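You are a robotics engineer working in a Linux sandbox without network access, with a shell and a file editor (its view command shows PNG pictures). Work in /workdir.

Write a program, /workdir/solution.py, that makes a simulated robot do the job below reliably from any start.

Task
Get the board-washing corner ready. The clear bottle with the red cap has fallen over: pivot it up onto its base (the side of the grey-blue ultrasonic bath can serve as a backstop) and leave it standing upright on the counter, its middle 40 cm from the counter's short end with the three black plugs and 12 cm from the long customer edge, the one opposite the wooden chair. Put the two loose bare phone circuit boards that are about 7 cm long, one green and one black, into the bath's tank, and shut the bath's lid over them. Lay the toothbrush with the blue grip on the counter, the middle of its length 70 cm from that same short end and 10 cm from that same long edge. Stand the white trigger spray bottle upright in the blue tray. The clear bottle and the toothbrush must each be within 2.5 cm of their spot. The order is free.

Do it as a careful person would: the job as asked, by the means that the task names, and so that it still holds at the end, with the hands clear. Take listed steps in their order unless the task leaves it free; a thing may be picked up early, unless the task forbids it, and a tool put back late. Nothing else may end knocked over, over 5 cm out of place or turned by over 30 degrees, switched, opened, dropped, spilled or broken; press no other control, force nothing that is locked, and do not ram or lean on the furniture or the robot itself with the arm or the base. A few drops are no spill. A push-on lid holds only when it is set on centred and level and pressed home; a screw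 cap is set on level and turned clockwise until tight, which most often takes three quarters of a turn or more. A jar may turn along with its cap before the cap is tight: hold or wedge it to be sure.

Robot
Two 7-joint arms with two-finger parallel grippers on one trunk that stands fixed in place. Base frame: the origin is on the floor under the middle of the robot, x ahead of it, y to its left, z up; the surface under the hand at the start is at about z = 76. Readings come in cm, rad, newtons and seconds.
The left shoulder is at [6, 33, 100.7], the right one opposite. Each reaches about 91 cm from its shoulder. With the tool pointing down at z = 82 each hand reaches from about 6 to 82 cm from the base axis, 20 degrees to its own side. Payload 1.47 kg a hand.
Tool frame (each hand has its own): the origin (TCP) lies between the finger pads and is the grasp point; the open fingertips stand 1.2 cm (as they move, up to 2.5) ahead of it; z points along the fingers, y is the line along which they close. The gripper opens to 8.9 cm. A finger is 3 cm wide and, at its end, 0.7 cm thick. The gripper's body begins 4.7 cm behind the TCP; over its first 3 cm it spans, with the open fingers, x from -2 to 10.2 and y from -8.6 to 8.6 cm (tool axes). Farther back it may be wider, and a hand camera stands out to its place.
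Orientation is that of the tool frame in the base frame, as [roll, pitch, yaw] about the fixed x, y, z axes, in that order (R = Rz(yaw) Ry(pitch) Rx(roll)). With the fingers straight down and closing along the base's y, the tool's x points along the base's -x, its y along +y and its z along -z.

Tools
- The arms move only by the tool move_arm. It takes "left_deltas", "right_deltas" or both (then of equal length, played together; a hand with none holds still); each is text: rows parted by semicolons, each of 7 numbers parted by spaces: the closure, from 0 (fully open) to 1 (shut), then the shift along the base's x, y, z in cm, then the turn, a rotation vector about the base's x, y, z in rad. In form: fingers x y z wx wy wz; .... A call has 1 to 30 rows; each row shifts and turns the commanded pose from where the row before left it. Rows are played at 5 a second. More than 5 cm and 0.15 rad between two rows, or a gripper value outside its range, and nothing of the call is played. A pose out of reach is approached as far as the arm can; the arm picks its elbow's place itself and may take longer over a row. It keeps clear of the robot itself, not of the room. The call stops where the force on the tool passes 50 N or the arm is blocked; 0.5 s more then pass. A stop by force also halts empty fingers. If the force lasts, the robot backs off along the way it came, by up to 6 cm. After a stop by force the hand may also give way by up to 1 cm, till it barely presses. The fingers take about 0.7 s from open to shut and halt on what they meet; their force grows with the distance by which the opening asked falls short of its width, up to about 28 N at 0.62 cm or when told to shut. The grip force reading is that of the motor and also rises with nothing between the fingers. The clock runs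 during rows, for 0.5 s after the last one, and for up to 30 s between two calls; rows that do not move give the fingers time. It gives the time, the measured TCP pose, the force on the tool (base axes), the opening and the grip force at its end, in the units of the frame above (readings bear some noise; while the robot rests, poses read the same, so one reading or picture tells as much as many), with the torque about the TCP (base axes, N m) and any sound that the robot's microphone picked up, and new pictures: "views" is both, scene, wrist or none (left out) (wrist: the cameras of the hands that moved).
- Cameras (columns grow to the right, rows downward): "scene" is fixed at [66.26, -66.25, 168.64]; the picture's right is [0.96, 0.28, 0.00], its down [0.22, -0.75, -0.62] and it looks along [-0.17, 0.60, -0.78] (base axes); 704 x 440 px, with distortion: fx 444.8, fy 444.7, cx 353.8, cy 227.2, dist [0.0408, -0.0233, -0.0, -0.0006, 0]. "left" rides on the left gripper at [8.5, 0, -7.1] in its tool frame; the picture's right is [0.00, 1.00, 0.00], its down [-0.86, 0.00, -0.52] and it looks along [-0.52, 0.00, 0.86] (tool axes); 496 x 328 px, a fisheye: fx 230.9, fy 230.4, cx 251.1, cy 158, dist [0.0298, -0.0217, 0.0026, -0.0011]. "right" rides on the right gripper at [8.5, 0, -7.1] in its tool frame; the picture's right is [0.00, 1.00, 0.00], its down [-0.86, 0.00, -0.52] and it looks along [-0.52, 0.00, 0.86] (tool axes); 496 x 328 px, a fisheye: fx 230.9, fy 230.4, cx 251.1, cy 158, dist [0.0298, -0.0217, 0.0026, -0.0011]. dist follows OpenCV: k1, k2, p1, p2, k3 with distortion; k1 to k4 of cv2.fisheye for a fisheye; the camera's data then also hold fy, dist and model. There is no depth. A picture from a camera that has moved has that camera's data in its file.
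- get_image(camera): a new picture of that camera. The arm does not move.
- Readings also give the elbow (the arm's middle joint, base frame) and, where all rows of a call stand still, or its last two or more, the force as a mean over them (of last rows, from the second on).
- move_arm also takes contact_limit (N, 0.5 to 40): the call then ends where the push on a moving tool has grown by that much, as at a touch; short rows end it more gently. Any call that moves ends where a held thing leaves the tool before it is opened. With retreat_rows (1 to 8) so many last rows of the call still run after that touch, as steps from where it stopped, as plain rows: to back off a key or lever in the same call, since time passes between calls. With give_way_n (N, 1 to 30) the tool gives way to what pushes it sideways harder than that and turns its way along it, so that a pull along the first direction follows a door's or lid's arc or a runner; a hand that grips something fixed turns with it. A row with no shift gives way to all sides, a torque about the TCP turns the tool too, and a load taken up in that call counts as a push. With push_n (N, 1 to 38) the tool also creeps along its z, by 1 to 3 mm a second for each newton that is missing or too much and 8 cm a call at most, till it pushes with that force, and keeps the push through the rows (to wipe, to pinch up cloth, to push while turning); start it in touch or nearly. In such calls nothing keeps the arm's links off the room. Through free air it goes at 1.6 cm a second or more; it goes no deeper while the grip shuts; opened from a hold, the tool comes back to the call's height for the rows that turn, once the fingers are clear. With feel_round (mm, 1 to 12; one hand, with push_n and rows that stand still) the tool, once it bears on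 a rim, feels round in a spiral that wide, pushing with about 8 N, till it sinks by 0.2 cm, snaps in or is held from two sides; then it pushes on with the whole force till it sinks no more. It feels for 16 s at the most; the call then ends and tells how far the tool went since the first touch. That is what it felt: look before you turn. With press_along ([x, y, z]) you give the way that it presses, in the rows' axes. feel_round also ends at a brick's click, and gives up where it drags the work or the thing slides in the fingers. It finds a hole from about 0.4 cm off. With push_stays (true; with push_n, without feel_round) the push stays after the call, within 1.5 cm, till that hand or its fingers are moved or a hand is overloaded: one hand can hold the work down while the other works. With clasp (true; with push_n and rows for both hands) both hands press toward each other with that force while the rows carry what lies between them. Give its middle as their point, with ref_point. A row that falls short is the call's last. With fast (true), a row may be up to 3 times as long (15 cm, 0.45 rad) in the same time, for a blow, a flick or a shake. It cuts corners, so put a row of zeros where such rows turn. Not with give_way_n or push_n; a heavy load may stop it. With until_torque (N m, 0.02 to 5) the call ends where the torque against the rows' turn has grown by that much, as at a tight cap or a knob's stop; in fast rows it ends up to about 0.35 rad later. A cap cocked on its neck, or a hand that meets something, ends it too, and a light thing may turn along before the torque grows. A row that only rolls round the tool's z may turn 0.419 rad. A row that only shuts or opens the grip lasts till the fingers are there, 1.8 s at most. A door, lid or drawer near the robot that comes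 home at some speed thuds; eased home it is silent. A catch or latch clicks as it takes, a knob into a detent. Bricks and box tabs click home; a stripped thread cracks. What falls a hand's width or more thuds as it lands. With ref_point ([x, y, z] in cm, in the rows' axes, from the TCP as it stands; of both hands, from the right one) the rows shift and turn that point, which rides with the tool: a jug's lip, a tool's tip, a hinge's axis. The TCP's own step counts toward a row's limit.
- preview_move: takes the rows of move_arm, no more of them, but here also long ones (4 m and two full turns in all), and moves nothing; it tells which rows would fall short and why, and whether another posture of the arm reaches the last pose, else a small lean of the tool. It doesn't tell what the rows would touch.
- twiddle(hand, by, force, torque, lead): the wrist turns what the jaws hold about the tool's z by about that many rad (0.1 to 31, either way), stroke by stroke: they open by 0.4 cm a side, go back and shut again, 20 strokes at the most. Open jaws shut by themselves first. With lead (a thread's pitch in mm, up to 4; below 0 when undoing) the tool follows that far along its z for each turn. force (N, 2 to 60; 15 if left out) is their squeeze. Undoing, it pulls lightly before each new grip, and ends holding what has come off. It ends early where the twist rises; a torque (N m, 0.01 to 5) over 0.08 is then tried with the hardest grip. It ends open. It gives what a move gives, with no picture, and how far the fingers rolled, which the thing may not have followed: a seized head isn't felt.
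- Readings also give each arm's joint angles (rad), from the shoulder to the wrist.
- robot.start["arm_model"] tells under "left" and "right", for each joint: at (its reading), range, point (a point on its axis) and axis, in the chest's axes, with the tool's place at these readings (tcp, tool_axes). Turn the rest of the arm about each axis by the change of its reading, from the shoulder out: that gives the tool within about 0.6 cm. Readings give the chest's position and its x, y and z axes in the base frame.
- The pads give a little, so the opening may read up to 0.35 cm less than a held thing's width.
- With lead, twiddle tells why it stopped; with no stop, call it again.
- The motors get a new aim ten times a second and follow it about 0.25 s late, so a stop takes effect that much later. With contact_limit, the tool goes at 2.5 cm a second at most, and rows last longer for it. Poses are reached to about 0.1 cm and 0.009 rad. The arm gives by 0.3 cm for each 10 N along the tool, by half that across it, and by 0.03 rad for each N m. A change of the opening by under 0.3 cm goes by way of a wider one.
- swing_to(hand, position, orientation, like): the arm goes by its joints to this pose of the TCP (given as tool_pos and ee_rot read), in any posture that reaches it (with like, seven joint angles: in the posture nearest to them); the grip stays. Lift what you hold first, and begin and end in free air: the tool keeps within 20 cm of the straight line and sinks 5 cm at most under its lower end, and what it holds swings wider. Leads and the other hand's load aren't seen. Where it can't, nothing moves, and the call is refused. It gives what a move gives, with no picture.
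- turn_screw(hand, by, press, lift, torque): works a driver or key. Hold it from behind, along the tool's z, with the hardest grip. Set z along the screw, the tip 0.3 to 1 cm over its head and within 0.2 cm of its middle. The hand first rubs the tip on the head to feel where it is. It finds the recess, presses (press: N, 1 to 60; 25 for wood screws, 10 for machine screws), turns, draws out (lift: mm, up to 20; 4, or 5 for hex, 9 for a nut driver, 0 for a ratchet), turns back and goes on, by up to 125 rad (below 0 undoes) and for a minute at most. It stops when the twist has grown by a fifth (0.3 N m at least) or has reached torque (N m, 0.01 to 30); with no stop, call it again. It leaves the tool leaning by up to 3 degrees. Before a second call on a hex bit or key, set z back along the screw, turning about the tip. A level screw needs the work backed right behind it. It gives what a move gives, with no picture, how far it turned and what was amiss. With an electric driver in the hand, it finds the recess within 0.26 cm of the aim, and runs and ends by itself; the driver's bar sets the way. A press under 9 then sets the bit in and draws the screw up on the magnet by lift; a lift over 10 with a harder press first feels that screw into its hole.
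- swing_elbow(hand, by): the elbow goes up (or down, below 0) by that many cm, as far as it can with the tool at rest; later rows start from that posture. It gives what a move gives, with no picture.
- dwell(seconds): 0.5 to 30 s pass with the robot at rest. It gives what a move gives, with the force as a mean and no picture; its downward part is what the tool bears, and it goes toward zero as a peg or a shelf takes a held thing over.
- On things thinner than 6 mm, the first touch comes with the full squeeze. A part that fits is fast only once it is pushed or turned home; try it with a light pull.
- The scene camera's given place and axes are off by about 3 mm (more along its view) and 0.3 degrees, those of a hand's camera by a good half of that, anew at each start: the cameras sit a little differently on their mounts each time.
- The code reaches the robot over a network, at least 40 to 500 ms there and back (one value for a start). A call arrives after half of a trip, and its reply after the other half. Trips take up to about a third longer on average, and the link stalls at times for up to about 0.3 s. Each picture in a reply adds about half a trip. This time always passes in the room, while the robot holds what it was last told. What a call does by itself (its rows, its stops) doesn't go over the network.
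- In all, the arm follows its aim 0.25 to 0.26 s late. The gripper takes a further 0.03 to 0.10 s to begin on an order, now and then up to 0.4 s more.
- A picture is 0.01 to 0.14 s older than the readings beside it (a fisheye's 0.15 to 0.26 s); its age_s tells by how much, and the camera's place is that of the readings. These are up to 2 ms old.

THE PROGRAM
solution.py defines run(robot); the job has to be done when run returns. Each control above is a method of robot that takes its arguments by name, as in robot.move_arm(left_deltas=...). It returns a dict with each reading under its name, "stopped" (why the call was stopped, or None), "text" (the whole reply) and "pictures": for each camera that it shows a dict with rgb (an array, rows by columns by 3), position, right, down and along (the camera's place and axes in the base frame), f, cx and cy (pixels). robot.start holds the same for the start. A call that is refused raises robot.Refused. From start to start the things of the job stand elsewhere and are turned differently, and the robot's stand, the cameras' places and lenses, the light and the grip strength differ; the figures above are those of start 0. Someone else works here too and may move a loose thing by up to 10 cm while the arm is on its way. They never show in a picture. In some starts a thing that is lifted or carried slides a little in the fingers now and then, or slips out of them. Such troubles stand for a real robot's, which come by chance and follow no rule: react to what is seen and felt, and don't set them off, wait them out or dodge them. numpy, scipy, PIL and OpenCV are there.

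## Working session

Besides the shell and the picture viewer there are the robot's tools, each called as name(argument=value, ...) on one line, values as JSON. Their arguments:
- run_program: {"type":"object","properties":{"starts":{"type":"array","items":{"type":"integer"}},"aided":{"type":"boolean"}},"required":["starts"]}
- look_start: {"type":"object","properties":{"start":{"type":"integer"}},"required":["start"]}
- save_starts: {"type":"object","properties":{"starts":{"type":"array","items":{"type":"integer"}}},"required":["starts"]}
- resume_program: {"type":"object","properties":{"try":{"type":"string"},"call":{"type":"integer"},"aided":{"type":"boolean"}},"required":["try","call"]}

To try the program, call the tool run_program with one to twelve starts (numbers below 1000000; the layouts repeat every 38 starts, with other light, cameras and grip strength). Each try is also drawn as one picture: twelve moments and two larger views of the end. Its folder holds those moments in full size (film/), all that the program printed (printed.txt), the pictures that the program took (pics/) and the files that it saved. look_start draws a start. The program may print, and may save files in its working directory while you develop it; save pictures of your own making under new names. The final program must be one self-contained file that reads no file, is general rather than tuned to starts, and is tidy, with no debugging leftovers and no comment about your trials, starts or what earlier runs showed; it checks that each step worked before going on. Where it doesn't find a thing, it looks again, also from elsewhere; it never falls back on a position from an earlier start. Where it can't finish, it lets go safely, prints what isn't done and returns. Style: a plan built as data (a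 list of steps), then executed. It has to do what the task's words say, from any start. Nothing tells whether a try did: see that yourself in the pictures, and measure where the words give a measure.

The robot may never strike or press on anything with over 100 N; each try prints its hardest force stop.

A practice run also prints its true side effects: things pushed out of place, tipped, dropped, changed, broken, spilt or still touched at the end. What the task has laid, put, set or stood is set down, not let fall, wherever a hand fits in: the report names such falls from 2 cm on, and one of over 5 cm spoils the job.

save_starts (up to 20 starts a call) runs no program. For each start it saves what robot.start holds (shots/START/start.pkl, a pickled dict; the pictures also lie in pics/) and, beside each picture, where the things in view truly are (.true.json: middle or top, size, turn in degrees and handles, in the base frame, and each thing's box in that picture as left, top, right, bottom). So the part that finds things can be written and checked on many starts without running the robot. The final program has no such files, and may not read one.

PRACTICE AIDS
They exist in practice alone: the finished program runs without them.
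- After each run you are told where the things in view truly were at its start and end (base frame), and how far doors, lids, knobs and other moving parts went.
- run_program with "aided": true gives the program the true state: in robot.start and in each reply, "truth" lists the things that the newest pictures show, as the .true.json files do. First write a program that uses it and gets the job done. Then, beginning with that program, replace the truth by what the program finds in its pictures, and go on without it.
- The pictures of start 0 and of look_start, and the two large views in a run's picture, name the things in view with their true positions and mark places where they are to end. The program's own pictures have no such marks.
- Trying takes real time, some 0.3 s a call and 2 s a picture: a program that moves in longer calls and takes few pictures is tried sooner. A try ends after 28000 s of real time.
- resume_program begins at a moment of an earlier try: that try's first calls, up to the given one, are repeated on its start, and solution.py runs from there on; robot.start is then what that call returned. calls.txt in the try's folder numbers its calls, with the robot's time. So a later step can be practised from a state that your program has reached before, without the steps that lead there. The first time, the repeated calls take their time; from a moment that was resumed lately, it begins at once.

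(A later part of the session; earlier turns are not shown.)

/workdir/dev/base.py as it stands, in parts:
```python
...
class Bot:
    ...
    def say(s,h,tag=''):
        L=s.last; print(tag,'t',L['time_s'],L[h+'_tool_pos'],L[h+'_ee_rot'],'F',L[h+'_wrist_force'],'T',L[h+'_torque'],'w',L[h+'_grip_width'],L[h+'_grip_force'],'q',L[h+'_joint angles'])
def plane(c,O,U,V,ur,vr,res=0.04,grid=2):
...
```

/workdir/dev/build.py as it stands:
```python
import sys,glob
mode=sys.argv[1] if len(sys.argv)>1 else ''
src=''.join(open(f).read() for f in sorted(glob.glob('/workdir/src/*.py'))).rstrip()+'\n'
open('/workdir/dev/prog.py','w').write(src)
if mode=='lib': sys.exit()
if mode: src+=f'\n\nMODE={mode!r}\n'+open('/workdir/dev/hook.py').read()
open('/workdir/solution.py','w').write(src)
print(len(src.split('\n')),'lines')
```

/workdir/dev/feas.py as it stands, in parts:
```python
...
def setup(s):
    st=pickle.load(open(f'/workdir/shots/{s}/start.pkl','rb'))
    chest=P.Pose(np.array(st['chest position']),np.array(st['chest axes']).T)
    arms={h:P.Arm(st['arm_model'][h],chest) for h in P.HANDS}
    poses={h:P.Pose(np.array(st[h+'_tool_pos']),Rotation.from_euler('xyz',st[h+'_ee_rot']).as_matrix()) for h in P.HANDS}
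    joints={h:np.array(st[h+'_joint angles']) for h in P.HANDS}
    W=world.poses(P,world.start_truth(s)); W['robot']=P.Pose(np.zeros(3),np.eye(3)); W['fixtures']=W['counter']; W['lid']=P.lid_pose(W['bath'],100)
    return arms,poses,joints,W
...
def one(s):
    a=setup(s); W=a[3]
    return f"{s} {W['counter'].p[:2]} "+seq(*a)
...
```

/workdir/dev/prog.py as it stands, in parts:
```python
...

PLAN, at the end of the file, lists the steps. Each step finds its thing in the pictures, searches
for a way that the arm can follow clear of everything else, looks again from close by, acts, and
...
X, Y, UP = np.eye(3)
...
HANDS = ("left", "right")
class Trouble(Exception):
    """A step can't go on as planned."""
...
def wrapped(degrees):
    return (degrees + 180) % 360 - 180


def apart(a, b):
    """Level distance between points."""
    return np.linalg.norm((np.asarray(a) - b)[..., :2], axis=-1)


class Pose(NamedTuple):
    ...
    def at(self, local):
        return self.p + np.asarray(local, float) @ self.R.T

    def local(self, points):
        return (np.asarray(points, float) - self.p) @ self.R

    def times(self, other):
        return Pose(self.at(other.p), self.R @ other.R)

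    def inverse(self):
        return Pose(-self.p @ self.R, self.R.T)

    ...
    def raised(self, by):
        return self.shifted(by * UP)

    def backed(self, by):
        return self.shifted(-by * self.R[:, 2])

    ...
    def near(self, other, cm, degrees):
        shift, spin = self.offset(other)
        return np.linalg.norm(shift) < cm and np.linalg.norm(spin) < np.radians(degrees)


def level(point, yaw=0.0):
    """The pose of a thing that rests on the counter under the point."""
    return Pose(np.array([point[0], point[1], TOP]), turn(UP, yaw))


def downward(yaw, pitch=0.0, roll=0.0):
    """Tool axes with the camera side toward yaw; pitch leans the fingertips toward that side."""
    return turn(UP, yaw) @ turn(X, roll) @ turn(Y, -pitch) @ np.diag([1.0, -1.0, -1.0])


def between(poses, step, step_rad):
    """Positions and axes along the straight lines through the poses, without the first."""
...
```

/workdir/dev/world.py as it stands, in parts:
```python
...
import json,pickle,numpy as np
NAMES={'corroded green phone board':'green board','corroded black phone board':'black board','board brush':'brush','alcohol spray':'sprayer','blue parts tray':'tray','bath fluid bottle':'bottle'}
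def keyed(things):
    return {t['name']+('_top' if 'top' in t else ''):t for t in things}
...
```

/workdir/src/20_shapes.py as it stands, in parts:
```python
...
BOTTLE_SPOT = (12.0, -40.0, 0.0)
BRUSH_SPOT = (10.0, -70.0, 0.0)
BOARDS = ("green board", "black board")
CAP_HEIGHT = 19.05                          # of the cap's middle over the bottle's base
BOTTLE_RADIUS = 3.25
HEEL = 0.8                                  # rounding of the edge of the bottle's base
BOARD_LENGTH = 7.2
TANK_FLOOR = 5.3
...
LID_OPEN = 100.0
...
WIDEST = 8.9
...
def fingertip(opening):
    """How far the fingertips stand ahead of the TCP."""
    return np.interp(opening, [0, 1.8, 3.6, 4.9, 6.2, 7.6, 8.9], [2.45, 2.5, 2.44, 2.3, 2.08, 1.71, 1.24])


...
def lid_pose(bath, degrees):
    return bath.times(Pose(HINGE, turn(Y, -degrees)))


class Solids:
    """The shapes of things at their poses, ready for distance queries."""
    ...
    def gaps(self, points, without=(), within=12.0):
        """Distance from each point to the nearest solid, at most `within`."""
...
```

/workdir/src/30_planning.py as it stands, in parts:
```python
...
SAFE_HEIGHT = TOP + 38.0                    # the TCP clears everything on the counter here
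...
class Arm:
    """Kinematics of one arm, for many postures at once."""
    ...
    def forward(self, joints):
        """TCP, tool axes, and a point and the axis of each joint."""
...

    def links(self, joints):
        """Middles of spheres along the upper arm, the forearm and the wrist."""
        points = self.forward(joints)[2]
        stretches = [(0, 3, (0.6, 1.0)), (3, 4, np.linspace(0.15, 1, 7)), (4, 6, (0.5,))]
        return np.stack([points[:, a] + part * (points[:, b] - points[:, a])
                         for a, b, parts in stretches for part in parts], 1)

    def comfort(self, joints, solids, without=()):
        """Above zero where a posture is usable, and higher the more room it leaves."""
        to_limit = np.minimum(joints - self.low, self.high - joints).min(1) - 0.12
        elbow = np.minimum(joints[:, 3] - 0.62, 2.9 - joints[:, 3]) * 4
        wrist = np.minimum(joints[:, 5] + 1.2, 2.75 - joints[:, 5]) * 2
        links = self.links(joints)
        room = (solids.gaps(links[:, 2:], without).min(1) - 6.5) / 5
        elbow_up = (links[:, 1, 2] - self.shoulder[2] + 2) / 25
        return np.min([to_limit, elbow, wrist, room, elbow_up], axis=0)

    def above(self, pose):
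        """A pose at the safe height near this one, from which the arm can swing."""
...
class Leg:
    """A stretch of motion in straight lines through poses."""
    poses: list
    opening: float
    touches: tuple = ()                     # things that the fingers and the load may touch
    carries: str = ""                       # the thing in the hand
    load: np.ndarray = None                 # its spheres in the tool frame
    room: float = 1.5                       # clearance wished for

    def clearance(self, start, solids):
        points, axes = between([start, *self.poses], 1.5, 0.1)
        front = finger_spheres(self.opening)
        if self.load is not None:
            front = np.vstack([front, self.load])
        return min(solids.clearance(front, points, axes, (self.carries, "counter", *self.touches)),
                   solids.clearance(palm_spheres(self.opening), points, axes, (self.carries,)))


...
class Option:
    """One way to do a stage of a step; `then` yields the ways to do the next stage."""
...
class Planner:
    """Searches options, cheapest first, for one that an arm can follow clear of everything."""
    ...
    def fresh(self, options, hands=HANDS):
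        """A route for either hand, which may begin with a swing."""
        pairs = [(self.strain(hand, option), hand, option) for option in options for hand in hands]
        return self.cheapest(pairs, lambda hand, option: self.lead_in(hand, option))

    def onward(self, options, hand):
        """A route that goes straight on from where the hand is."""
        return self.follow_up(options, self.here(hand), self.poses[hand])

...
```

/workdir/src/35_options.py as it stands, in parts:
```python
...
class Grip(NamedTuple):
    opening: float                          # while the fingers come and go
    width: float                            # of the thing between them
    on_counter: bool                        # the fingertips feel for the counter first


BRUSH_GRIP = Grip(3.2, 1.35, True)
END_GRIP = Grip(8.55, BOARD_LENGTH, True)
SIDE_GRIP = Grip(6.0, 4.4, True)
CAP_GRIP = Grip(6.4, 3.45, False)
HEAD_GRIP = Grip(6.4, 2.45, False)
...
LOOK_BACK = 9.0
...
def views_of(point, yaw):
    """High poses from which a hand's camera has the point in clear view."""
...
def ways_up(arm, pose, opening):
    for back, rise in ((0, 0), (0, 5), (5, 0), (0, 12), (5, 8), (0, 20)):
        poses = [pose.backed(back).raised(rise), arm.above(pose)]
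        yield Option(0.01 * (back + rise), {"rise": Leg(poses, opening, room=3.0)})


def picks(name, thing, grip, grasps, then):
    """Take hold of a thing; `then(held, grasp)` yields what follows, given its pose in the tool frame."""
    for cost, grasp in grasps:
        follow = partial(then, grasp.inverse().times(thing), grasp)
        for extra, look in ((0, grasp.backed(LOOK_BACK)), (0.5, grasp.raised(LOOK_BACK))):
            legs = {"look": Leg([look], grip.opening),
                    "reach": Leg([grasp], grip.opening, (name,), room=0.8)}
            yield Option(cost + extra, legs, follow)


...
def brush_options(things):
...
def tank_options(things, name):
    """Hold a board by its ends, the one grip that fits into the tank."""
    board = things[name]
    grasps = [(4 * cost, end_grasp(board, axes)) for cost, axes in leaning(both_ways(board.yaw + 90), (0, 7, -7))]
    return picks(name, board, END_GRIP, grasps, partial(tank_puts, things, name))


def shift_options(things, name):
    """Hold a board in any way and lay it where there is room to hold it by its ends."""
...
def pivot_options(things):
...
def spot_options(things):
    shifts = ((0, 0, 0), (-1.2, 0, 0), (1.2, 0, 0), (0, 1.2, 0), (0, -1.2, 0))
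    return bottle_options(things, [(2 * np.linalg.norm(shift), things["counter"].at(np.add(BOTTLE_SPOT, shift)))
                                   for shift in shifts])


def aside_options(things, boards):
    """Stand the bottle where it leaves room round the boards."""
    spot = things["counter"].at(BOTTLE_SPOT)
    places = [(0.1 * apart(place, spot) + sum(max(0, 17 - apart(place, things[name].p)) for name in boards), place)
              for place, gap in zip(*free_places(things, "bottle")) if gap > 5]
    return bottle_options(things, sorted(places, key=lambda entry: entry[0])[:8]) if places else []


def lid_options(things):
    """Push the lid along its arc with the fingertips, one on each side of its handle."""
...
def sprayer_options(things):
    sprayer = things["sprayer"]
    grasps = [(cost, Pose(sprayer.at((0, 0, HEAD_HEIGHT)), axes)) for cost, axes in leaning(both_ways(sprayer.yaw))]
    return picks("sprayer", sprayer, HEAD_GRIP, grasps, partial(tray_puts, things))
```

```bash
cd /workdir && python3 - <<'E'
p='src/30_planning.py'; s=open(p).read()
a=s.index("    def links("); b=s.index("    def comfort(")
s=s[:a]+s[b:]
s=s.replace('''        links = self.links(joints)
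        room = (solids.gaps(links[:, 2:], without).min(1) - 6.5) / 5
        elbow_up = (links[:, 1, 2] - self.shoulder[2] + 2) / 25
''','''        points = self.forward(joints)[2]
        forearm = np.linspace(points[:, 3], points[:, 4], 8)[1:]
        room = (solids.gaps(forearm, without).min(0) - 7) / 5
        elbow_up = (points[:, 3, 2] - self.shoulder[2] + 2) / 25
''')
open(p,'w').write(s)
E
cat > src/40_rig.py <<'E'
# ----------------------------------------------------------------------------------- the robot


class Rig:
    """The robot, commanded by poses."""

    def __init__(self, robot):
        self.robot, self.readings = robot, dict(robot.start)
        chest = Pose(np.array(robot.start["chest position"]), np.array(robot.start["chest axes"]).T)
        self.arms = {hand: Arm(robot.start["arm_model"][hand], chest) for hand in HANDS}
        self.opening = dict.fromkeys(HANDS, WIDEST)

    def call(self, control, **arguments):
        try:
            reply = getattr(self.robot, control)(**arguments)
        except self.robot.Refused as refusal:
            raise Trouble(f"{control} was refused: {refusal}") from refusal
        self.readings.update(reply)
        return reply

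    def read(self, hand, name):
        return np.array(self.readings[f"{hand}_{name}"], float)

    def pose(self, hand):
        return Pose(self.read(hand, "tool_pos"), Rotation.from_euler("xyz", self.read(hand, "ee_rot")).as_matrix())

    def holds(self, hand, grip):
        return abs(self.read(hand, "grip_width") - grip.width) < 0.55

    def play(self, hand, steps, openings=None, **options):
        """Plays rows of shift and turn, with the opening kept or given for each row."""
        if openings is None:
            openings = [self.opening[hand]] * len(steps)
        self.opening[hand] = openings[-1]
        rows = np.column_stack([np.clip(1 - np.array(openings) / WIDEST, 0, 1), steps])
        text = "; ".join(" ".join(f"{value:.4f}" for value in row) for row in rows)
        return self.call("move_arm", **{f"{hand}_deltas": text}, **options)

    def move(self, hand, poses, pace=3.0, limit=None):
        """Follows straight lines through the poses; with a force limit, tells whether a touch ended it."""
        start = self.pose(hand)
        points, axes = between([start, *poses], pace, min(0.12, 0.05 * pace))
        before = np.concatenate([[start.R], axes[:-1]])
        spins = Rotation.from_matrix(axes @ before.transpose(0, 2, 1)).as_rotvec()
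        steps = np.vstack([np.hstack([np.diff(points, axis=0, prepend=[start.p]), spins]), np.zeros(6)])
        guard = {"contact_limit": limit} if limit else {}
        for first in range(0, len(steps), 30):
            stopped = self.play(hand, steps[first:first + 30], **guard)["stopped"]
            if stopped and limit and "as was asked" in stopped:
                return True
            if stopped:
                raise Trouble(f"the {hand} arm {stopped}")
        if not self.pose(hand).near(poses[-1], 1.2, 5):
            raise Trouble(f"the {hand} arm fell short of its pose")
        return False

    def swing(self, hand, pose, posture):
        angles = Rotation.from_matrix(pose.R).as_euler("xyz")
        reply = self.call("swing_to", hand=hand, position=pose.p.tolist(), orientation=angles.tolist(),
                          like=posture.tolist())
        if reply["stopped"]:
            raise Trouble(f"the {hand} arm {reply['stopped']}")

    def open(self, hand, opening):
        if abs(opening - self.opening[hand]) > 0.05:
            self.play(hand, np.zeros((2, 6)), [opening] * 2)

    def squeeze(self, hand, grip):
        """Shuts the fingers on a thing; the hand draws back as much as the fingertips advance."""
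        openings = np.linspace(self.opening[hand], grip.width, 4)
        steps = np.zeros((6, 6))
        if grip.on_counter:
            steps[:3, :3] = -np.diff(fingertip(openings))[:, None] * self.pose(hand).R[:, 2] + grip.press / 3 * -UP
        self.play(hand, steps, [*openings[1:], *[max(0.0, grip.width - 1.2)] * 3])

    def pictures(self, hand, which):
        """Lets the hand come to rest and takes pictures."""
        return [View(picture) for picture in self.play(hand, np.zeros((2, 6)), views=which)["pictures"].values()]


E
cat > src/50_vision.py <<'E'
# -------------------------------------------------------------------------------------- vision


class View:
    def __init__(self, picture):
        self.picture = picture


def find(name, views, things):
    return None


E
cat > src/70_job.py <<'E'
# ------------------------------------------------------------------------------------- the job

LOOSE = ("bottle", "tray", "brush", "sprayer", *BOARDS)
USUAL_AREAS = {"bath": (24, -28), "bottle": (16, -30), "green board": (14, -20), "black board": (14, -20),
               "tray": (20, -62), "brush": (30, -66), "sprayer": (14, -100)}
SEARCH_AREAS = ((12, -18), (26, -32), (10, -45), (30, -66), (10, -72), (14, -95), (14, -118))


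class NoWay(Trouble):
    """Something is in the way, so trying again at once won't help."""


class Job:
    """What is known of the things on the counter, and the skills that handle them."""

    def __init__(self, robot):
        self.rig = Rig(robot)
        self.things = {"robot": Pose(np.zeros(3), np.eye(3))}
        self.views = [View(picture) for picture in robot.start["pictures"].values()]
        self.parked = set()
        self.lid_shut = False

    # ---- getting about

    def planner(self):
        rig = self.rig
        return Planner(rig.arms, {hand: rig.pose(hand) for hand in HANDS},
                       {hand: rig.read(hand, "joint angles") for hand in HANDS}, Solids(self.things))

    def rise(self, hand):
        """Brings the hand up to where it can swing."""
        rig, pose = self.rig, self.rig.pose(hand)
        if pose.p[2] < SAFE_HEIGHT - 2:
            route = self.planner().onward(ways_up(rig.arms[hand], pose, rig.opening[hand]), hand)
            if route:
                rig.move(hand, route.legs["rise"].poses)
            elif rig.move(hand, [pose.raised(8), rig.arms[hand].above(pose)], limit=10):
                raise Trouble(f"the {hand} hand met something on its way up")

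    def park(self, hand):
        if hand not in self.parked:
            arm = self.rig.arms[hand]
            side = np.sign(arm.shoulder[1])
            pose = Pose(np.array([26, side * 60, SAFE_HEIGHT + 4]), downward(side * 50))
            postures = arm.postures(pose)
            self.rise(hand)
            self.rig.swing(hand, pose, postures[np.argmin(np.abs(postures[:, 2]))])
            self.parked.add(hand)

    def go(self, route):
        """Brings the route's hand to its first pose, with the other arm out of the way."""
        hand = route.hand
        for other in set(HANDS) - {hand}:
            self.park(other)
        self.parked.discard(hand)
        if route.swing is not None:
            self.rise(hand)
            self.rig.swing(hand, self.rig.arms[hand].above(route.start), route.swing)
        self.rig.open(hand, route.legs["look"].opening)
        self.rig.move(hand, [route.start])

    # ---- looking

    def notice(self, names):
        """Updates the things that the newest views show, and returns their names."""
        found = {name: find(name, self.views, self.things) for name in names}
        self.things.update({name: pose for name, pose in found.items() if pose is not None})
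        return {name for name, pose in found.items() if pose is not None}

    def look(self, hand, names, which="both"):
        self.views = self.rig.pictures(hand, which)
        return self.notice(names)

    def look_at(self, point, names):
        route = self.planner().fresh(views_of(point, self.things["counter"].yaw))
        if not route:
            return set()
        self.go(route)
        return self.look(route.hand, names)

    def lying_about(self):
        return [name for name in LOOSE if not (name in BOARDS and self.in_tank(name))]

    def search(self, name):
        """Looks for a thing from above where it was, then along the counter."""
        counter = self.things["counter"]
        last_place = [self.things[name].p] if name in self.things else []
        for point in [*last_place, *(counter.at((*area, 0)) for area in (USUAL_AREAS[name], *SEARCH_AREAS))]:
            if name in self.look_at(point, {name, *self.lying_about()}):
                return
        raise NoWay(f"the {name} is not to be seen")

    def survey(self):
        """Finds the counter and the bath, and whatever lies about."""
        self.notice(["counter"])
        counter = self.things["fixtures"] = self.things["counter"]
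        self.notice(["bath", *LOOSE])
        for area in ((10, -14), (28, -32), (20, -64), (10, -100)):
            self.look_at(counter.at((*area, 0)), ["bath", *LOOSE])
            self.things["lid"] = lid_pose(self.things["bath"], LID_OPEN)

    def close_in(self, name, options):
        """Moves up to a thing, looking and planning anew until the route fits what is seen."""
        seen_from = None
        for _ in range(7):
            if name not in self.things:
                self.search(name)
            route = self.planner().fresh(options())
            if not route:
                raise NoWay(f"no free way to handle the {name} was found")
            if seen_from and route.swing is None and route.start.near(self.rig.pose(route.hand), 2.5, 10):
                self.rig.open(route.hand, route.legs["look"].opening)
                self.rig.move(route.hand, [route.start])
                return route
            self.go(route)
            seen_from = name in self.look(route.hand, {name, *self.lying_about()})
            if not seen_from:
                self.search(name)
        raise Trouble(f"the {name} was not where it had been seen")

    # ---- handling

    def grasp(self, name, route, grip):
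        """Takes hold of the thing, and returns its pose in the tool frame."""
        rig, hand, goal = self.rig, route.hand, route.legs["reach"].poses[-1]
        if grip.on_counter:
            early = rig.move(hand, [goal.raised(1.0)], pace=1.5, limit=3)
            met = early or rig.move(hand, [goal.raised(-0.8)], pace=0.2, limit=3)
            reached = met and not early and rig.pose(hand).p[2] < goal.p[2] + 0.5
        else:
            reached = not rig.move(hand, [goal], pace=1.5, limit=3)
        if reached:
            rig.squeeze(hand, grip)
        if not (reached and rig.holds(hand, grip)):
            rig.open(hand, grip.opening)
            rig.move(hand, [route.start])
            raise Trouble(f"the fingers did not get hold of the {name}")
        return goal.inverse().times(self.things[name])

    def carry(self, name, hand, grip, poses, pace=2.0, limit=None):
        touched = self.rig.move(hand, poses, pace, limit)
        if not self.rig.holds(hand, grip):
            raise Trouble(f"the {name} slipped from the fingers")
        return touched

    def set_down(self, name, hand, grip, poses):
        """Lowers the held thing through the poses until it rests; returns how far over the last one."""
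        end = poses[-1]
        if not (self.carry(name, hand, grip, [*poses[:-1], end.raised(0.6)], 1.0, 3.5)
                or self.carry(name, hand, grip, [end.raised(-1.5)], 0.25, 3.5)):
            raise Trouble(f"the {name} found no support")
        return self.rig.pose(hand).p[2] - end.p[2]

    def let_go(self, hand, opening, poses):
        self.rig.open(hand, opening)
        self.rig.move(hand, poses, pace=1.5)

    def transfer(self, name, options):
        """Picks a thing up and sets it down by the route; if that fails, it is put back."""
        route = self.close_in(name, options)
        hand, legs, grip = route.hand, route.legs, route.grip
        held = self.grasp(name, route, grip)
        trail = [self.rig.pose(hand)]
        try:
            for leg, pace in (("lift", 1.0), ("carry", 2.0)):
                self.carry(name, hand, grip, legs[leg].poses, pace)
                trail += legs[leg].poses
            if self.set_down(name, hand, grip, legs["lower"].poses) > 2.0:
                raise Trouble(f"the {name} met something before it was down")
        except Trouble:
            if self.rig.holds(hand, grip):
                self.rig.move(hand, trail[:0:-1], pace=2.0)
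                self.set_down(name, hand, grip, trail[:1])
            self.let_go(hand, grip.opening, [self.rig.pose(hand).raised(5)])
            raise
        self.things[name] = self.rig.pose(hand).times(held)
        self.let_go(hand, legs["leave"].opening, legs["leave"].poses)
        if name not in self.look(hand, {name, *self.lying_about()}) and not self.in_tank(name):
            self.search(name)

    # ---- skills

    def lay_brush(self):
        self.transfer("brush", lambda: brush_options(self.things))

    def put_board(self, name):
        self.transfer(name, lambda: tank_options(self.things, name))

    def free_and_put_board(self, name):
        """Makes room round a board if need be, and puts it into the tank."""
        try:
            self.put_board(name)
        except NoWay:
            self.transfer(name, lambda: shift_options(self.things, name))
            self.put_board(name)

    def pivot_bottle(self):
        """Holds the cap and pivots the bottle, whose base bears lightly on the counter all the way."""
        rig, route = self.rig, self.close_in("bottle", lambda: pivot_options(self.things))
        hand, arc = route.hand, route.legs["pivot"].poses
        held = self.grasp("bottle", route, CAP_GRIP)
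        sag, trail = 0.2, [rig.pose(hand)]
        try:
            for poses in [route.legs["draw"].poses, *(arc[i:i + 3] for i in range(0, len(arc), 3))]:
                self.carry("bottle", hand, CAP_GRIP, [pose.raised(-sag) for pose in poses], pace=1.2)
                trail += poses
                rig.play(hand, np.zeros((3, 6)))
                borne = BOTTLE_WEIGHT + rig.read(hand, "wrist_force")[2]
                sag += 0.2 if borne < 0.7 else -np.clip((borne - 4) / 40, 0, 0.4)
        except Trouble:
            if rig.holds(hand, CAP_GRIP):
                rig.move(hand, trail[::-1], pace=1.2)
            self.let_go(hand, CAP_GRIP.opening, [rig.pose(hand).raised(5)])
            raise
        self.things["bottle"] = level(rig.pose(hand).at(held.p))
        self.let_go(hand, CAP_GRIP.opening, route.legs["leave"].poses)
        if "bottle" not in self.look(hand, self.lying_about()):
            self.search("bottle")

    def move_bottle(self, options):
        if not self.bottle_stands():
            raise NoWay("the bottle is not standing")
        self.transfer("bottle", options)

    def clear_bottle_from_boards(self):
        boards = [name for name in BOARDS if name in self.things and not self.in_tank(name)]
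        self.move_bottle(lambda: aside_options(self.things, boards) if boards else spot_options(self.things))

    def place_bottle(self):
        self.move_bottle(lambda: spot_options(self.things))

    def shut_lid(self):
        """Pushes the lid over and presses it lightly, to feel that it lies on the rim."""
        if not all(map(self.in_tank, BOARDS)):
            raise NoWay("a board is still outside the tank")
        rig, route = self.rig, self.planner().fresh(lid_options(self.things))
        if not route:
            raise NoWay("no free way to the lid was found")
        self.go(route)
        hand, arc = route.hand, route.legs["push"].poses
        try:
            if rig.move(hand, [*route.legs["reach"].poses, *arc[:-1]], pace=1.0, limit=12):
                raise Trouble("the lid resisted")
            met = rig.move(hand, [arc[-1].raised(-1.0)], pace=0.2, limit=5)
            self.lid_shut = met and abs(rig.pose(hand).p[2] - arc[-1].p[2]) < 0.5
        finally:
            rig.move(hand, [rig.pose(hand).backed(LOOK_BACK)])
        if self.lid_shut:
            self.things["lid"] = lid_pose(self.things["bath"], 0)

    def stand_sprayer(self):
        self.search("tray")
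        self.transfer("sprayer", lambda: sprayer_options(self.things))

    # ---- checks

    def on_spot(self, name, spot):
        return name in self.things and apart(self.things[name].p, self.things["counter"].at(spot)) < 1.7

    def in_tank(self, name):
        if name not in self.things or "bath" not in self.things:
            return False
        x, y, z = self.things["bath"].local(self.things[name].p)
        return abs(x) < 3.5 and abs(y) < 6.2 and z > TANK_FLOOR - 1

    def bottle_stands(self):
        return "bottle" in self.things and self.things["bottle"].R[2, 2] > 0.95

    def bottle_clear_of_boards(self):
        return all(self.in_tank(name) or (name in self.things and "bottle" in self.things
                                          and apart(self.things[name].p, self.things["bottle"].p) > 14)
                   for name in BOARDS)

    def sprayer_in_tray(self):
        if "sprayer" not in self.things or "tray" not in self.things:
            return False
        u, v, _ = self.things["tray"].local(self.things["sprayer"].p)
        return abs(u) < 2.8 and abs(v) < 1.8


E
cat > src/80_plan.py <<'E'
# ------------------------------------------------------------------------------------ the plan


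class Step(NamedTuple):
    what: str
    do: Callable
    done: Callable
    asked: bool = True                      # False for a step that only eases a later one


PLAN = [
    *(Step(f"put the {name} into the tank if it lies free",
           partial(Job.put_board, name=name), partial(Job.in_tank, name=name), asked=False) for name in BOARDS),
    Step("pivot the bottle up onto its base", Job.pivot_bottle, Job.bottle_stands),
    Step("stand the bottle clear of the boards", Job.clear_bottle_from_boards, Job.bottle_clear_of_boards, asked=False),
    *(Step(f"put the {name} into the tank",
           partial(Job.free_and_put_board, name=name), partial(Job.in_tank, name=name)) for name in BOARDS),
    Step("stand the bottle on its spot",
         Job.place_bottle, lambda job: job.bottle_stands() and job.on_spot("bottle", BOTTLE_SPOT)),
    Step("shut the lid", Job.shut_lid, lambda job: job.lid_shut),
    Step("lay the toothbrush on its spot", Job.lay_brush, lambda job: job.on_spot("brush", BRUSH_SPOT)),
    Step("stand the spray bottle in the tray", Job.stand_sprayer, Job.sprayer_in_tray),
]
ROUNDS = 3
TRIES = 3


def attempt(what, action):
    """Runs an action; tells whether another try at once could help."""
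    try:
        action()
    except Trouble as trouble:
        print(f"{what}: {trouble}")
        return not isinstance(trouble, NoWay)
    return True


def run(robot):
    job = Job(robot)
    attempt("look over the counter", job.survey)
    for _ in range(ROUNDS):
        for step in PLAN:
            for _ in range(TRIES):
                if step.done(job) or not attempt(step.what, partial(step.do, job)):
                    break
        if all(step.done(job) for step in PLAN if step.asked):
            break
    for hand in HANDS:
        attempt(f"draw the {hand} arm back", partial(job.park, hand))
    undone = [step.what for step in PLAN if step.asked and not step.done(job)]
    print("Not done: " + "; ".join(undone) if undone else "All steps are done.")
E
python3 - <<'E'
p='/workdir/src/35_options.py'; s=open(p).read()
s=s.replace('''    on_counter: bool                        # the fingertips feel for the counter first
''','''    on_counter: bool = False                # the fingertips feel for the counter first
    press: float = 0.0                      # and stay pressed to it by this much
''')
s=s.replace("Grip(3.2, 1.35, True)","Grip(3.2, 1.35, True, -0.1)").replace("BOARD_LENGTH, True)","BOARD_LENGTH, True, 0.12)").replace("Grip(6.0, 4.4, True)","Grip(6.0, 4.4, True, 0.08)").replace(", False)",")")
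s=s.replace("yield Option(cost + extra, legs, follow)","yield Option(cost + extra, legs, follow)")
s=s.replace('''"reach": Leg([grasp], grip.opening, (name,), room=0.8)}''','''"reach": Leg([grasp], grip.opening, (name,), room=0.8, grip=grip)}''')
open(p,'w').write(s)
p='/workdir/src/30_planning.py'; s=open(p).read()
s=s.replace('''    room: float = 1.5                       # clearance wished for
''','''    room: float = 1.5                       # clearance wished for
    grip: tuple = None                      # how the fingers shut at its end
''')
open(p,'w').write(s)
p='/workdir/src/70_job.py'; s=open(p).read()
s=s.replace("route.legs, route.grip","route.legs, route.legs[\"reach\"].grip")
open(p,'w').write(s)
p='/workdir/src/20_shapes.py'; s=open(p).read()
s=s.replace("BOTTLE_RADIUS = 3.25\n","BOTTLE_RADIUS = 3.25\nBOTTLE_WEIGHT = 2.6                         # N\n")
open(p,'w').write(s)
E
cat > dev/hook.py <<'E'
import sys, pickle, time, os
sys.path.insert(0, '/workdir/dev')
import world, types
np.set_printoptions(precision=2, suppress=True, linewidth=200)
_P = types.SimpleNamespace(**globals())
_S = dict(truth={}, fresh={}, n=0, calls=0, t0=time.time())
_call = Rig.call
def _take(reply):
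    if reply.get('pictures'):
        T = world.keyed(reply.get('truth') or [])
        _S['fresh'] = T; _S['truth'].update(T)
        pickle.dump(dict(pictures=reply['pictures'], truth=T, all=dict(_S['truth']), readings={k: v for k, v in reply.items() if k not in ('pictures', 'text', 'truth')}, things={k: tuple(v) for k, v in _S['job'].things.items()} if 'job' in _S else {}, tag=_S.get('tag')), open('look%02d.pkl' % _S['n'], 'wb'))
        print('      [look %d]' % _S['n']); _S['n'] += 1
def call(self, control, **a):
    r = _call(self, control, **a); _S['calls'] += 1
    h = a.get('hand') or ('left' if 'left_deltas' in a else 'right')
    L = self.readings
    print('    #%d %s %s t%.0f' % (_S['calls'], control[:2], h[0], L['time_s']), L[h + '_tool_pos'], 'F', L[h + '_wrist_force'], 'w', L[h + '_grip_width'], 'lim', a.get('contact_limit', ''), (r['stopped'] or '')[:110], [l[:80] for l in r['text'].split('\n') if 'sound' in l.lower() or 'heard' in l.lower()] or '')
    _take(r); return r
Rig.call = call
_init = Job.__init__
def init(self, robot):
    _init(self, robot); _take(robot.start); _S['job'] = self
Job.__init__ = init
_attempt = attempt
def attempt(what, action):
    print('==', what, '(real %.0f s)' % (time.time() - _S['t0'])); _S['tag'] = what
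    return _attempt(what, action)
_find = find
def find(name, views, things):
    F = dict(_S['fresh'])
    for k in ('customer side_top', 'ultrasonic tank_top'):
        if k in _S['truth']: F[k] = _S['truth'][k]
    true = world.poses(_P, F).get(name)
    if MODE == 'truth':
        if true is not None and name in things and apart(true.p, things[name].p) > 0.3: print('      moved', name, things[name].p, '->', true.p)
        return true
    t0 = time.time(); got = _find(name, views, things)
    if got is None: print('      find', name, 'None', '' if true is None else 'MISSED', '%.1fs' % (time.time() - t0))
    else: print('      find', name, got.p, '%.0f' % got.yaw, '' if true is None else 'err %s %.0f' % (got.p - true.p, wrapped(got.yaw - true.yaw)), '%.1fs' % (time.time() - t0))
    return got
E
python3 dev/build.py truth; export OMP_NUM_THREADS=1 OPENBLAS_NUM_THREADS=1; timeout 570 python3 dev/feas.py 10
```

```text
1181 lines
10 [45. 57.] br:R30 c0.1(0) g:--(0) b:L00 c0.4(0) pv:L34 c0.2(0) as:L00 c1.0(0) g:--(0) sh:L29 c0.5(0) g:L00 c0.3(0) sp:L00 c1.0(0) lid:L29 c0.8(0)
```

run_program(starts=[0], aided=true)

```text
start 0: the program ran to its end; ended at 1211 s after 289 calls; force stops 0; side effects: none; picture: runs/008_start0/film.png
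truly, at the start (base frame, cm): bath fluid bottle middle [52.3, 18.2, 79.4], turned 92.0 degrees; customer side top [47.5, -28.0, 76.0], turned 90.0 degrees; corroded green phone board middle [44.3, 39.2, 76.1], turned -21.0 degrees; ultrasonic tank top [68.5, 20.0, 81.3], turned 90.0 degrees; bath lid middle [62.2, 20.0, 91.7], turned to 100.0 degrees (shut 0.0, open 100.0); board brush middle [72.5, -15.0, 76.8], turned 82.0 degrees; alcohol spray middle [43.5, -43.8, 89.5], turned 55.0 degrees; blue parts tray top [57.0, -12.0, 76.3], turned 90.0 degrees; lid middle [43.1, 18.2, 78.9], turned 92.0 degrees; blue parts tray middle [57.0, -12.0, 76.8], turned 90.0 degrees; alcohol spray trigger middle [41.4, -46.8, 98.5], turned to -0.0 degrees (shut 0.0, open 20.0); black phone battery middle [66.0, -12.5, 76.3], turned 86.0 degrees; blue phone battery middle [66.5, -2.5, 76.3], turned 104.0 degrees; bath start key middle [71.1, 9.3, 83.1], slid to -0.0 (shut 0.0, open 0.2)
truly, at the end (base frame, cm): bath fluid bottle middle [52.4, 18.1, 79.3], turned 90.0 degrees; customer side top [47.5, -28.0, 76.0], turned 90.0 degrees; corroded green phone board middle [68.7, 20.1, 81.5], turned -90.0 degrees; ultrasonic tank top [68.5, 20.0, 81.3], turned 90.0 degrees; corroded black phone board middle [46.3, 16.4, 76.1], turned -17.0 degrees; bath lid middle [62.2, 20.0, 91.7], turned to 100.0 degrees (shut 0.0, open 100.0); board brush middle [44.9, -18.1, 76.8], turned 82.0 degrees; alcohol spray middle [56.8, -12.5, 89.9], turned 90.0 degrees; blue parts tray top [57.0, -12.0, 76.3], turned 90.0 degrees
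truly, parts that move: bath lid turns from 0 (shut) to 100 (open) degrees: 100 at the start, 100 to 100 on the way, 100 at the end; alcohol spray trigger turns from 0 (shut) to 20 (open) degrees: -0 at the start, -0 to -0 on the way, -0 at the end; bath start key slides from 0 (shut) to 2 (open) mm: -0 at the start, -0 to -0 on the way, -0 at the end; warmer key slides from 0 (shut) to 2 (open) mm: -0 at the start, -0 to -0 on the way, -0 at the end; tweezer leg turns from 0 (shut) to 3 (open) degrees: -0 at the start, -0 to -0 on the way, -0 at the end
096 [37.59, 17.86, 87.08] F [-0.2, -0.1, 0.1] w 6.38 lim   
    #267 mo l t1097 [37.62, 17.86, 87.13] F [-0.4, 0.1, -0.3] w 6.38 lim   
      [look 57]
    #268 mo l t1109 [37.66, 17.98, 113.95] F [0.3, -0.5, 0.3] w 6.38 lim 10  
    #269 sw l t1112 [37.8, 17.91, 113.97] F [0.4, 0.0, -0.1] w 6.38 lim   
    #270 mo l t1116 [37.67, 17.94, 87.11] F [0.4, -0.6, 0.4] w 6.38 lim   
    #271 mo l t1117 [37.67, 17.93, 87.12] F [0.5, 0.1, -0.4] w 6.38 lim   
      [look 58]
    #272 mo l t1129 [37.72, 17.97, 114.02] F [0.8, 0.2, -0.1] w 6.38 lim 10  
    #273 sw l t1132 [37.83, 17.92, 113.92] F [-1.0, 0.3, 0.3] w 6.38 lim   
    #274 mo l t1136 [37.73, 17.99, 87.13] F [0.2, 0.5, 0.6] w 6.38 lim   
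    #275 mo l t1137 [37.74, 17.99, 87.13] F [-0.4, -0.1, 0.5] w 6.38 lim   
      [look 59]
    #276 mo l t1149 [37.66, 17.82, 114.19] F [0.7, 0.4, 1.1] w 6.38 lim 10  
    #277 sw l t1152 [37.73, 17.99, 113.95] F [0.4, 0.6, 0.2] w 6.38 lim   
    #278 mo l t1156 [37.8, 17.85, 87.07] F [-0.1, -0.5, 0.6] w 6.38 lim   
    #279 mo l t1157 [37.83, 17.85, 87.11] F [0.5, -0.2, -0.9] w 6.38 lim   
      [look 60]
    #280 mo l t1169 [37.7, 17.84, 113.96] F [-0.6, -0.3, 0.3] w 6.38 lim 10  
    #281 sw l t1171 [37.78, 17.9, 113.97] F [-0.2, 0.1, -0.8] w 6.38 lim   
    #282 mo l t1176 [37.69, 17.92, 87.23] F [0.4, -0.4, -0.9] w 6.38 lim   
    #283 mo l t1177 [37.72, 17.92, 87.28] F [0.4, -0.9, 0.3] w 6.38 lim   
      [look 61]
    #284 mo l t1189 [37.74, 17.82, 113.8] F [-0.4, -0.8, -1.3] w 6.38 lim 10  
    #285 sw l t1191 [37.8, 17.91, 113.98] F [0.1, 0.6, 0.7] w 6.38 lim   
    #286 mo l t1196 [37.79, 17.97, 87.15] F [0.3, 0.1, -0.9] w 6.38 lim   
    #287 mo l t1196 [37.78, 17.98, 87.15] F [0.5, -0.8, 0.3] w 6.38 lim   
      [look 62]
pivot the bottle up onto its base: the bottle was not where it had been seen
== put the black board into the tank (real 1820 s)
put the black board into the tank: no free way to handle the black board was found
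== stand the bottle on its spot (real 1820 s)
stand the bottle on its spot: the bottle is not standing
== shut the lid (real 1820 s)
shut the lid: a board is still outside the tank
== draw the left arm back (real 1820 s)
    #288 mo l t1209 [37.63, 17.95, 113.9] F [0.4, -0.1, -0.2] w 6.38 lim 10  
    #289 sw l t1211 [25.98, 59.98, 117.98] F [0.3, -0.3, 0.5] w 6.38 lim   
== draw the right arm back (real 1837 s)
Not done: pivot the bottle up onto its base; put the black board into the tank; stand the bottle on its spot; shut the lid
```

```bash
cd /workdir && grep -v "look [0-9]" runs/008_start0/printed.txt | sed -n '1,45p' | cut -c1-170; grep -n "^==" runs/008_start0/printed.txt; grep -A42 "== lay the tooth" runs/008_start0/printed.txt | grep -v "look [0-9]" | cut -c1-170
```

```text
== look over the counter (real 0 s)
    #1 mo r t1 [38.5, -7.75, 114.02] F [-0.7, 0.4, 0.0] w 8.91 lim   
    #2 sw r t5 [26.0, -60.04, 118.04] F [-1.1, -0.5, -0.7] w 8.91 lim   
    #3 mo l t11 [48.72, 37.95, 114.18] F [0.4, 0.2, -0.1] w 8.86 lim   
    #4 mo l t12 [48.7, 37.94, 114.18] F [0.3, 0.2, 0.8] w 8.86 lim   
    #5 mo l t15 [49.74, 20.18, 113.68] F [-0.6, 0.6, 0.0] w 8.86 lim   
    #6 mo l t16 [49.74, 20.2, 113.7] F [0.5, -0.1, -0.4] w 8.86 lim   
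    #7 sw l t18 [25.98, 60.02, 118.0] F [0.0, 0.5, 0.5] w 8.86 lim   
    #8 mo r t23 [49.93, -11.84, 113.89] F [-0.6, 0.0, -0.5] w 8.91 lim   
    #9 mo r t24 [49.84, -11.87, 113.9] F [-0.3, 0.5, 0.4] w 8.91 lim   
    #10 mo r t27 [39.95, -48.2, 114.12] F [0.3, 1.3, -0.9] w 8.91 lim   
    #11 mo r t28 [39.94, -48.19, 114.11] F [-0.6, 0.3, -0.3] w 8.91 lim   
== put the green board into the tank if it lies free (real 50 s)
    #12 sw r t30 [25.97, -60.06, 118.05] F [0.4, 0.1, 0.5] w 8.91 lim   
    #13 mo l t31 [26.04, 59.97, 117.99] F [0.0, -0.3, 0.1] w 8.58 lim   
    #14 mo l t35 [44.58, 39.81, 86.31] F [-0.3, -0.2, 0.2] w 8.58 lim   
    #15 mo l t36 [44.56, 39.83, 86.32] F [-0.8, -1.1, 0.6] w 8.58 lim   
    #16 mo l t38 [44.54, 39.79, 86.41] F [-0.3, -0.8, -0.9] w 8.58 lim   
    #17 mo l t42 [44.44, 39.68, 78.29] F [-0.3, 0.4, 0.1] w 8.58 lim 3  
    #18 mo l t44 [44.49, 39.75, 77.45] F [-0.1, -0.2, -0.1] w 8.53 lim 3 stopped in row 8 (left hand): the force on the tool changed by as much as was asked; the commande
    #19 mo l t46 [44.54, 39.8, 77.83] F [1.4, 0.2, 2.4] w 7.19 lim   
    #20 mo l t52 [44.46, 39.68, 100.31] F [-0.6, -0.2, -0.5] w 7.19 lim   
    #21 mo l t56 [69.18, 20.02, 100.93] F [-0.1, -0.9, 0.0] w 7.19 lim   
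    #22 mo l t64 [69.41, 20.08, 83.48] F [0.4, -0.3, -0.5] w 7.19 lim 3.5  
    #23 mo l t65 [69.39, 20.04, 83.28] F [0.9, 0.1, 0.2] w 7.19 lim 3.5 stopped in row 4 (left hand): the force on the tool changed by as much as was asked; the commanded
    #24 mo l t66 [69.38, 20.04, 83.28] F [-0.1, 0.7, -0.4] w 8.55 lim   
    #25 mo l t70 [69.28, 20.12, 101.2] F [0.0, -0.3, -0.6] w 8.55 lim   
    #26 mo l t71 [69.28, 20.11, 101.15] F [0.2, 0.5, 1.0] w 8.55 lim   
== put the black board into the tank if it lies free (real 138 s)
put the black board into the tank if it lies free: no free way to handle the black board was found
== pivot the bottle up onto its base (real 138 s)
    #27 mo l t74 [57.02, 22.73, 114.07] F [0.0, -0.8, -0.2] w 8.55 lim   
    #28 sw l t76 [42.79, 18.22, 113.98] F [0.3, -0.2, 0.6] w 8.55 lim   
    #29 mo l t77 [42.79, 18.25, 114.01] F [0.7, -1.2, -0.1] w 6.38 lim   
    #30 mo l t80 [42.78, 18.25, 88.16] F [-0.7, -0.8, 0.2] w 6.38 lim   
    #31 mo l t81 [42.79, 18.22, 88.2] F [-0.1, 0.6, 0.0] w 6.38 lim   
    #32 mo l t82 [42.8, 18.22, 88.32] F [0.1, 0.1, -0.7] w 6.38 lim   
    #33 mo l t87 [42.76, 18.13, 79.34] F [0.3, 0.6, 0.5] w 6.38 lim 3  
    #34 mo l t89 [42.76, 18.15, 79.34] F [0.3, 0.3, -0.6] w 3.44 lim   
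    #35 mo l t94 [33.21, 14.23, 83.26] F [-0.5, 0.1, 0.4] w 3.44 lim   
    #36 mo l t95 [33.17, 14.19, 83.27] F [0.7, 0.0, -0.4] w 3.44 lim   
    #37 mo l t98 [34.93, 14.64, 86.74] F [0.0, 0.4, 0.0] w 3.44 lim   
    #38 mo l t99 [34.94, 14.64, 86.75] F [-0.6, -0.3, 0.0] w 3.44 lim   
    #39 mo l t100 [35.09, 15.07, 87.31] F [0.4, -0.4, -1.6] w 3.44 lim   
    #40 mo l t105 [42.71, 18.16, 79.36] F [0.7, -0.6, -2.8] w 3.44 lim   
2:== look over the counter (real 0 s)
18:== put the green board into the tank if it lies free (real 50 s)
36:== put the black board into the tank if it lies free (real 138 s)
38:== pivot the bottle up onto its base (real 138 s)
57:== pivot the bottle up onto its base (real 223 s)
76:== pivot the bottle up onto its base (real 321 s)
114:== put the black board into the tank (real 536 s)
116:== stand the bottle on its spot (real 536 s)
118:== shut the lid (real 536 s)
120:== lay the toothbrush on its spot (real 536 s)
140:== stand the spray bottle in the tray (real 613 s)
160:== put the black board into the tank if it lies free (real 684 s)
162:== pivot the bottle up onto its base (real 684 s)
200:== pivot the bottle up onto its base (real 899 s)
237:== pivot the bottle up onto its base (real 1127 s)
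274:== put the black board into the tank (real 1340 s)
276:== stand the bottle on its spot (real 1340 s)
278:== shut the lid (real 1340 s)
280:== put the black board into the tank if it lies free (real 1340 s)
282:== pivot the bottle up onto its base (real 1340 s)
319:== pivot the bottle up onto its base (real 1477 s)
356:== pivot the bottle up onto its base (real 1637 s)
393:== put the black board into the tank (real 1820 s)
395:== stand the bottle on its spot (real 1820 s)
397:== shut the lid (real 1820 s)
399:== draw the left arm back (real 1820 s)
402:== draw the right arm back (real 1837 s)
== lay the toothbrush on its spot (real 536 s)
    #86 mo l t299 [37.79, 17.85, 113.81] F [-0.2, -0.3, -0.4] w 6.38 lim 10  
    #87 sw l t302 [26.01, 60.06, 118.0] F [0.3, 0.0, -0.2] w 6.38 lim   
    #88 sw r t304 [56.66, -20.84, 114.02] F [0.5, 0.3, -0.2] w 8.91 lim   
    #89 mo r t305 [56.6, -21.03, 114.0] F [0.9, 0.0, 0.1] w 3.13 lim   
    #90 mo r t308 [72.15, -17.34, 87.48] F [0.3, 0.5, 0.3] w 3.13 lim   
    #91 mo r t310 [72.14, -17.34, 87.47] F [-0.1, -0.3, -0.3] w 3.13 lim   
    #92 mo r t311 [72.21, -17.21, 87.38] F [0.5, -0.2, -0.2] w 3.13 lim   
    #93 mo r t315 [72.19, -17.24, 79.54] F [-0.1, -0.7, 0.0] w 3.13 lim 3  
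    #94 mo r t317 [72.21, -17.28, 78.46] F [0.1, 0.5, 0.2] w 3.13 lim 3 stopped in row 8 (right hand): the force on the tool changed by as much as was asked; the commande
    #95 mo r t320 [72.21, -17.27, 78.5] F [-0.5, 0.4, 0.2] w 1.52 lim   
    #96 mo r t321 [72.22, -17.35, 82.54] F [-0.3, -0.2, -0.1] w 1.52 lim   
    #97 mo r t325 [44.65, -20.09, 82.46] F [0.3, 0.1, -0.1] w 1.52 lim   
    #98 mo r t327 [44.49, -20.46, 78.97] F [-0.9, 0.4, 0.7] w 1.52 lim 3.5  
    #99 mo r t329 [44.54, -20.3, 78.53] F [0.1, 0.2, 0.7] w 1.52 lim 3.5 stopped in row 4 (right hand): the force on the tool changed by as much as was asked; the command
    #100 mo r t330 [44.54, -20.3, 78.53] F [0.0, -0.5, -0.3] w 3.19 lim   
    #101 mo r t332 [44.76, -20.38, 84.46] F [0.2, 1.0, 0.4] w 3.19 lim   
    #102 mo r t333 [44.75, -20.38, 84.44] F [0.6, 0.4, -0.3] w 3.19 lim   
== stand the spray bottle in the tray (real 613 s)
    #103 mo r t334 [44.81, -20.37, 84.54] F [-0.7, 0.0, -0.2] w 8.84 lim   
    #104 mo r t338 [51.91, -12.05, 114.03] F [0.0, 0.6, 0.0] w 8.84 lim   
    #105 mo r t339 [51.89, -12.06, 114.02] F [0.0, 0.2, 0.6] w 8.84 lim   
    #106 mo r t340 [51.89, -12.06, 114.02] F [0.2, 0.4, 0.0] w 6.4 lim   
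    #107 mo r t344 [43.8, -43.27, 111.04] F [0.6, -0.4, -1.3] w 6.4 lim   
    #108 mo r t345 [43.79, -43.27, 111.03] F [0.1, -1.0, -0.3] w 6.4 lim   
    #109 mo r t346 [43.82, -43.45, 110.96] F [-1.1, -0.4, 0.6] w 6.4 lim   
    #110 mo r t350 [43.8, -43.51, 101.87] F [1.1, -0.1, 0.5] w 6.4 lim 3  
    #111 mo r t353 [43.77, -43.49, 101.88] F [-0.3, 0.7, -0.6] w 2.42 lim   
    #112 mo r t355 [43.7, -43.42, 104.96] F [0.4, 0.0, -7.5] w 2.42 lim   
    #113 mo r t359 [57.02, -11.87, 105.16] F [0.4, 0.2, -8.0] w 2.42 lim   
    #114 mo r t361 [57.11, -12.12, 102.92] F [0.2, -0.6, -7.9] w 2.42 lim 3.5  
    #115 mo r t363 [57.05, -11.97, 102.3] F [-0.2, -1.4, -5.9] w 2.42 lim 3.5 stopped in row 5 (right hand): the force on the tool changed by as much as was asked; the co
    #116 mo r t364 [57.05, -11.97, 102.3] F [0.1, 0.6, 0.5] w 6.37 lim   
    #117 mo r t366 [57.01, -12.05, 108.22] F [-0.3, 0.8, 0.0] w 6.37 lim   
    #118 mo r t367 [57.01, -12.06, 108.21] F [0.6, 1.1, -0.5] w 6.37 lim   
== put the black board into the tank if it lies free (real 684 s)
put the black board into the tank if it lies free: no free way to handle the black board was found
== pivot the bottle up onto its base (real 684 s)
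```

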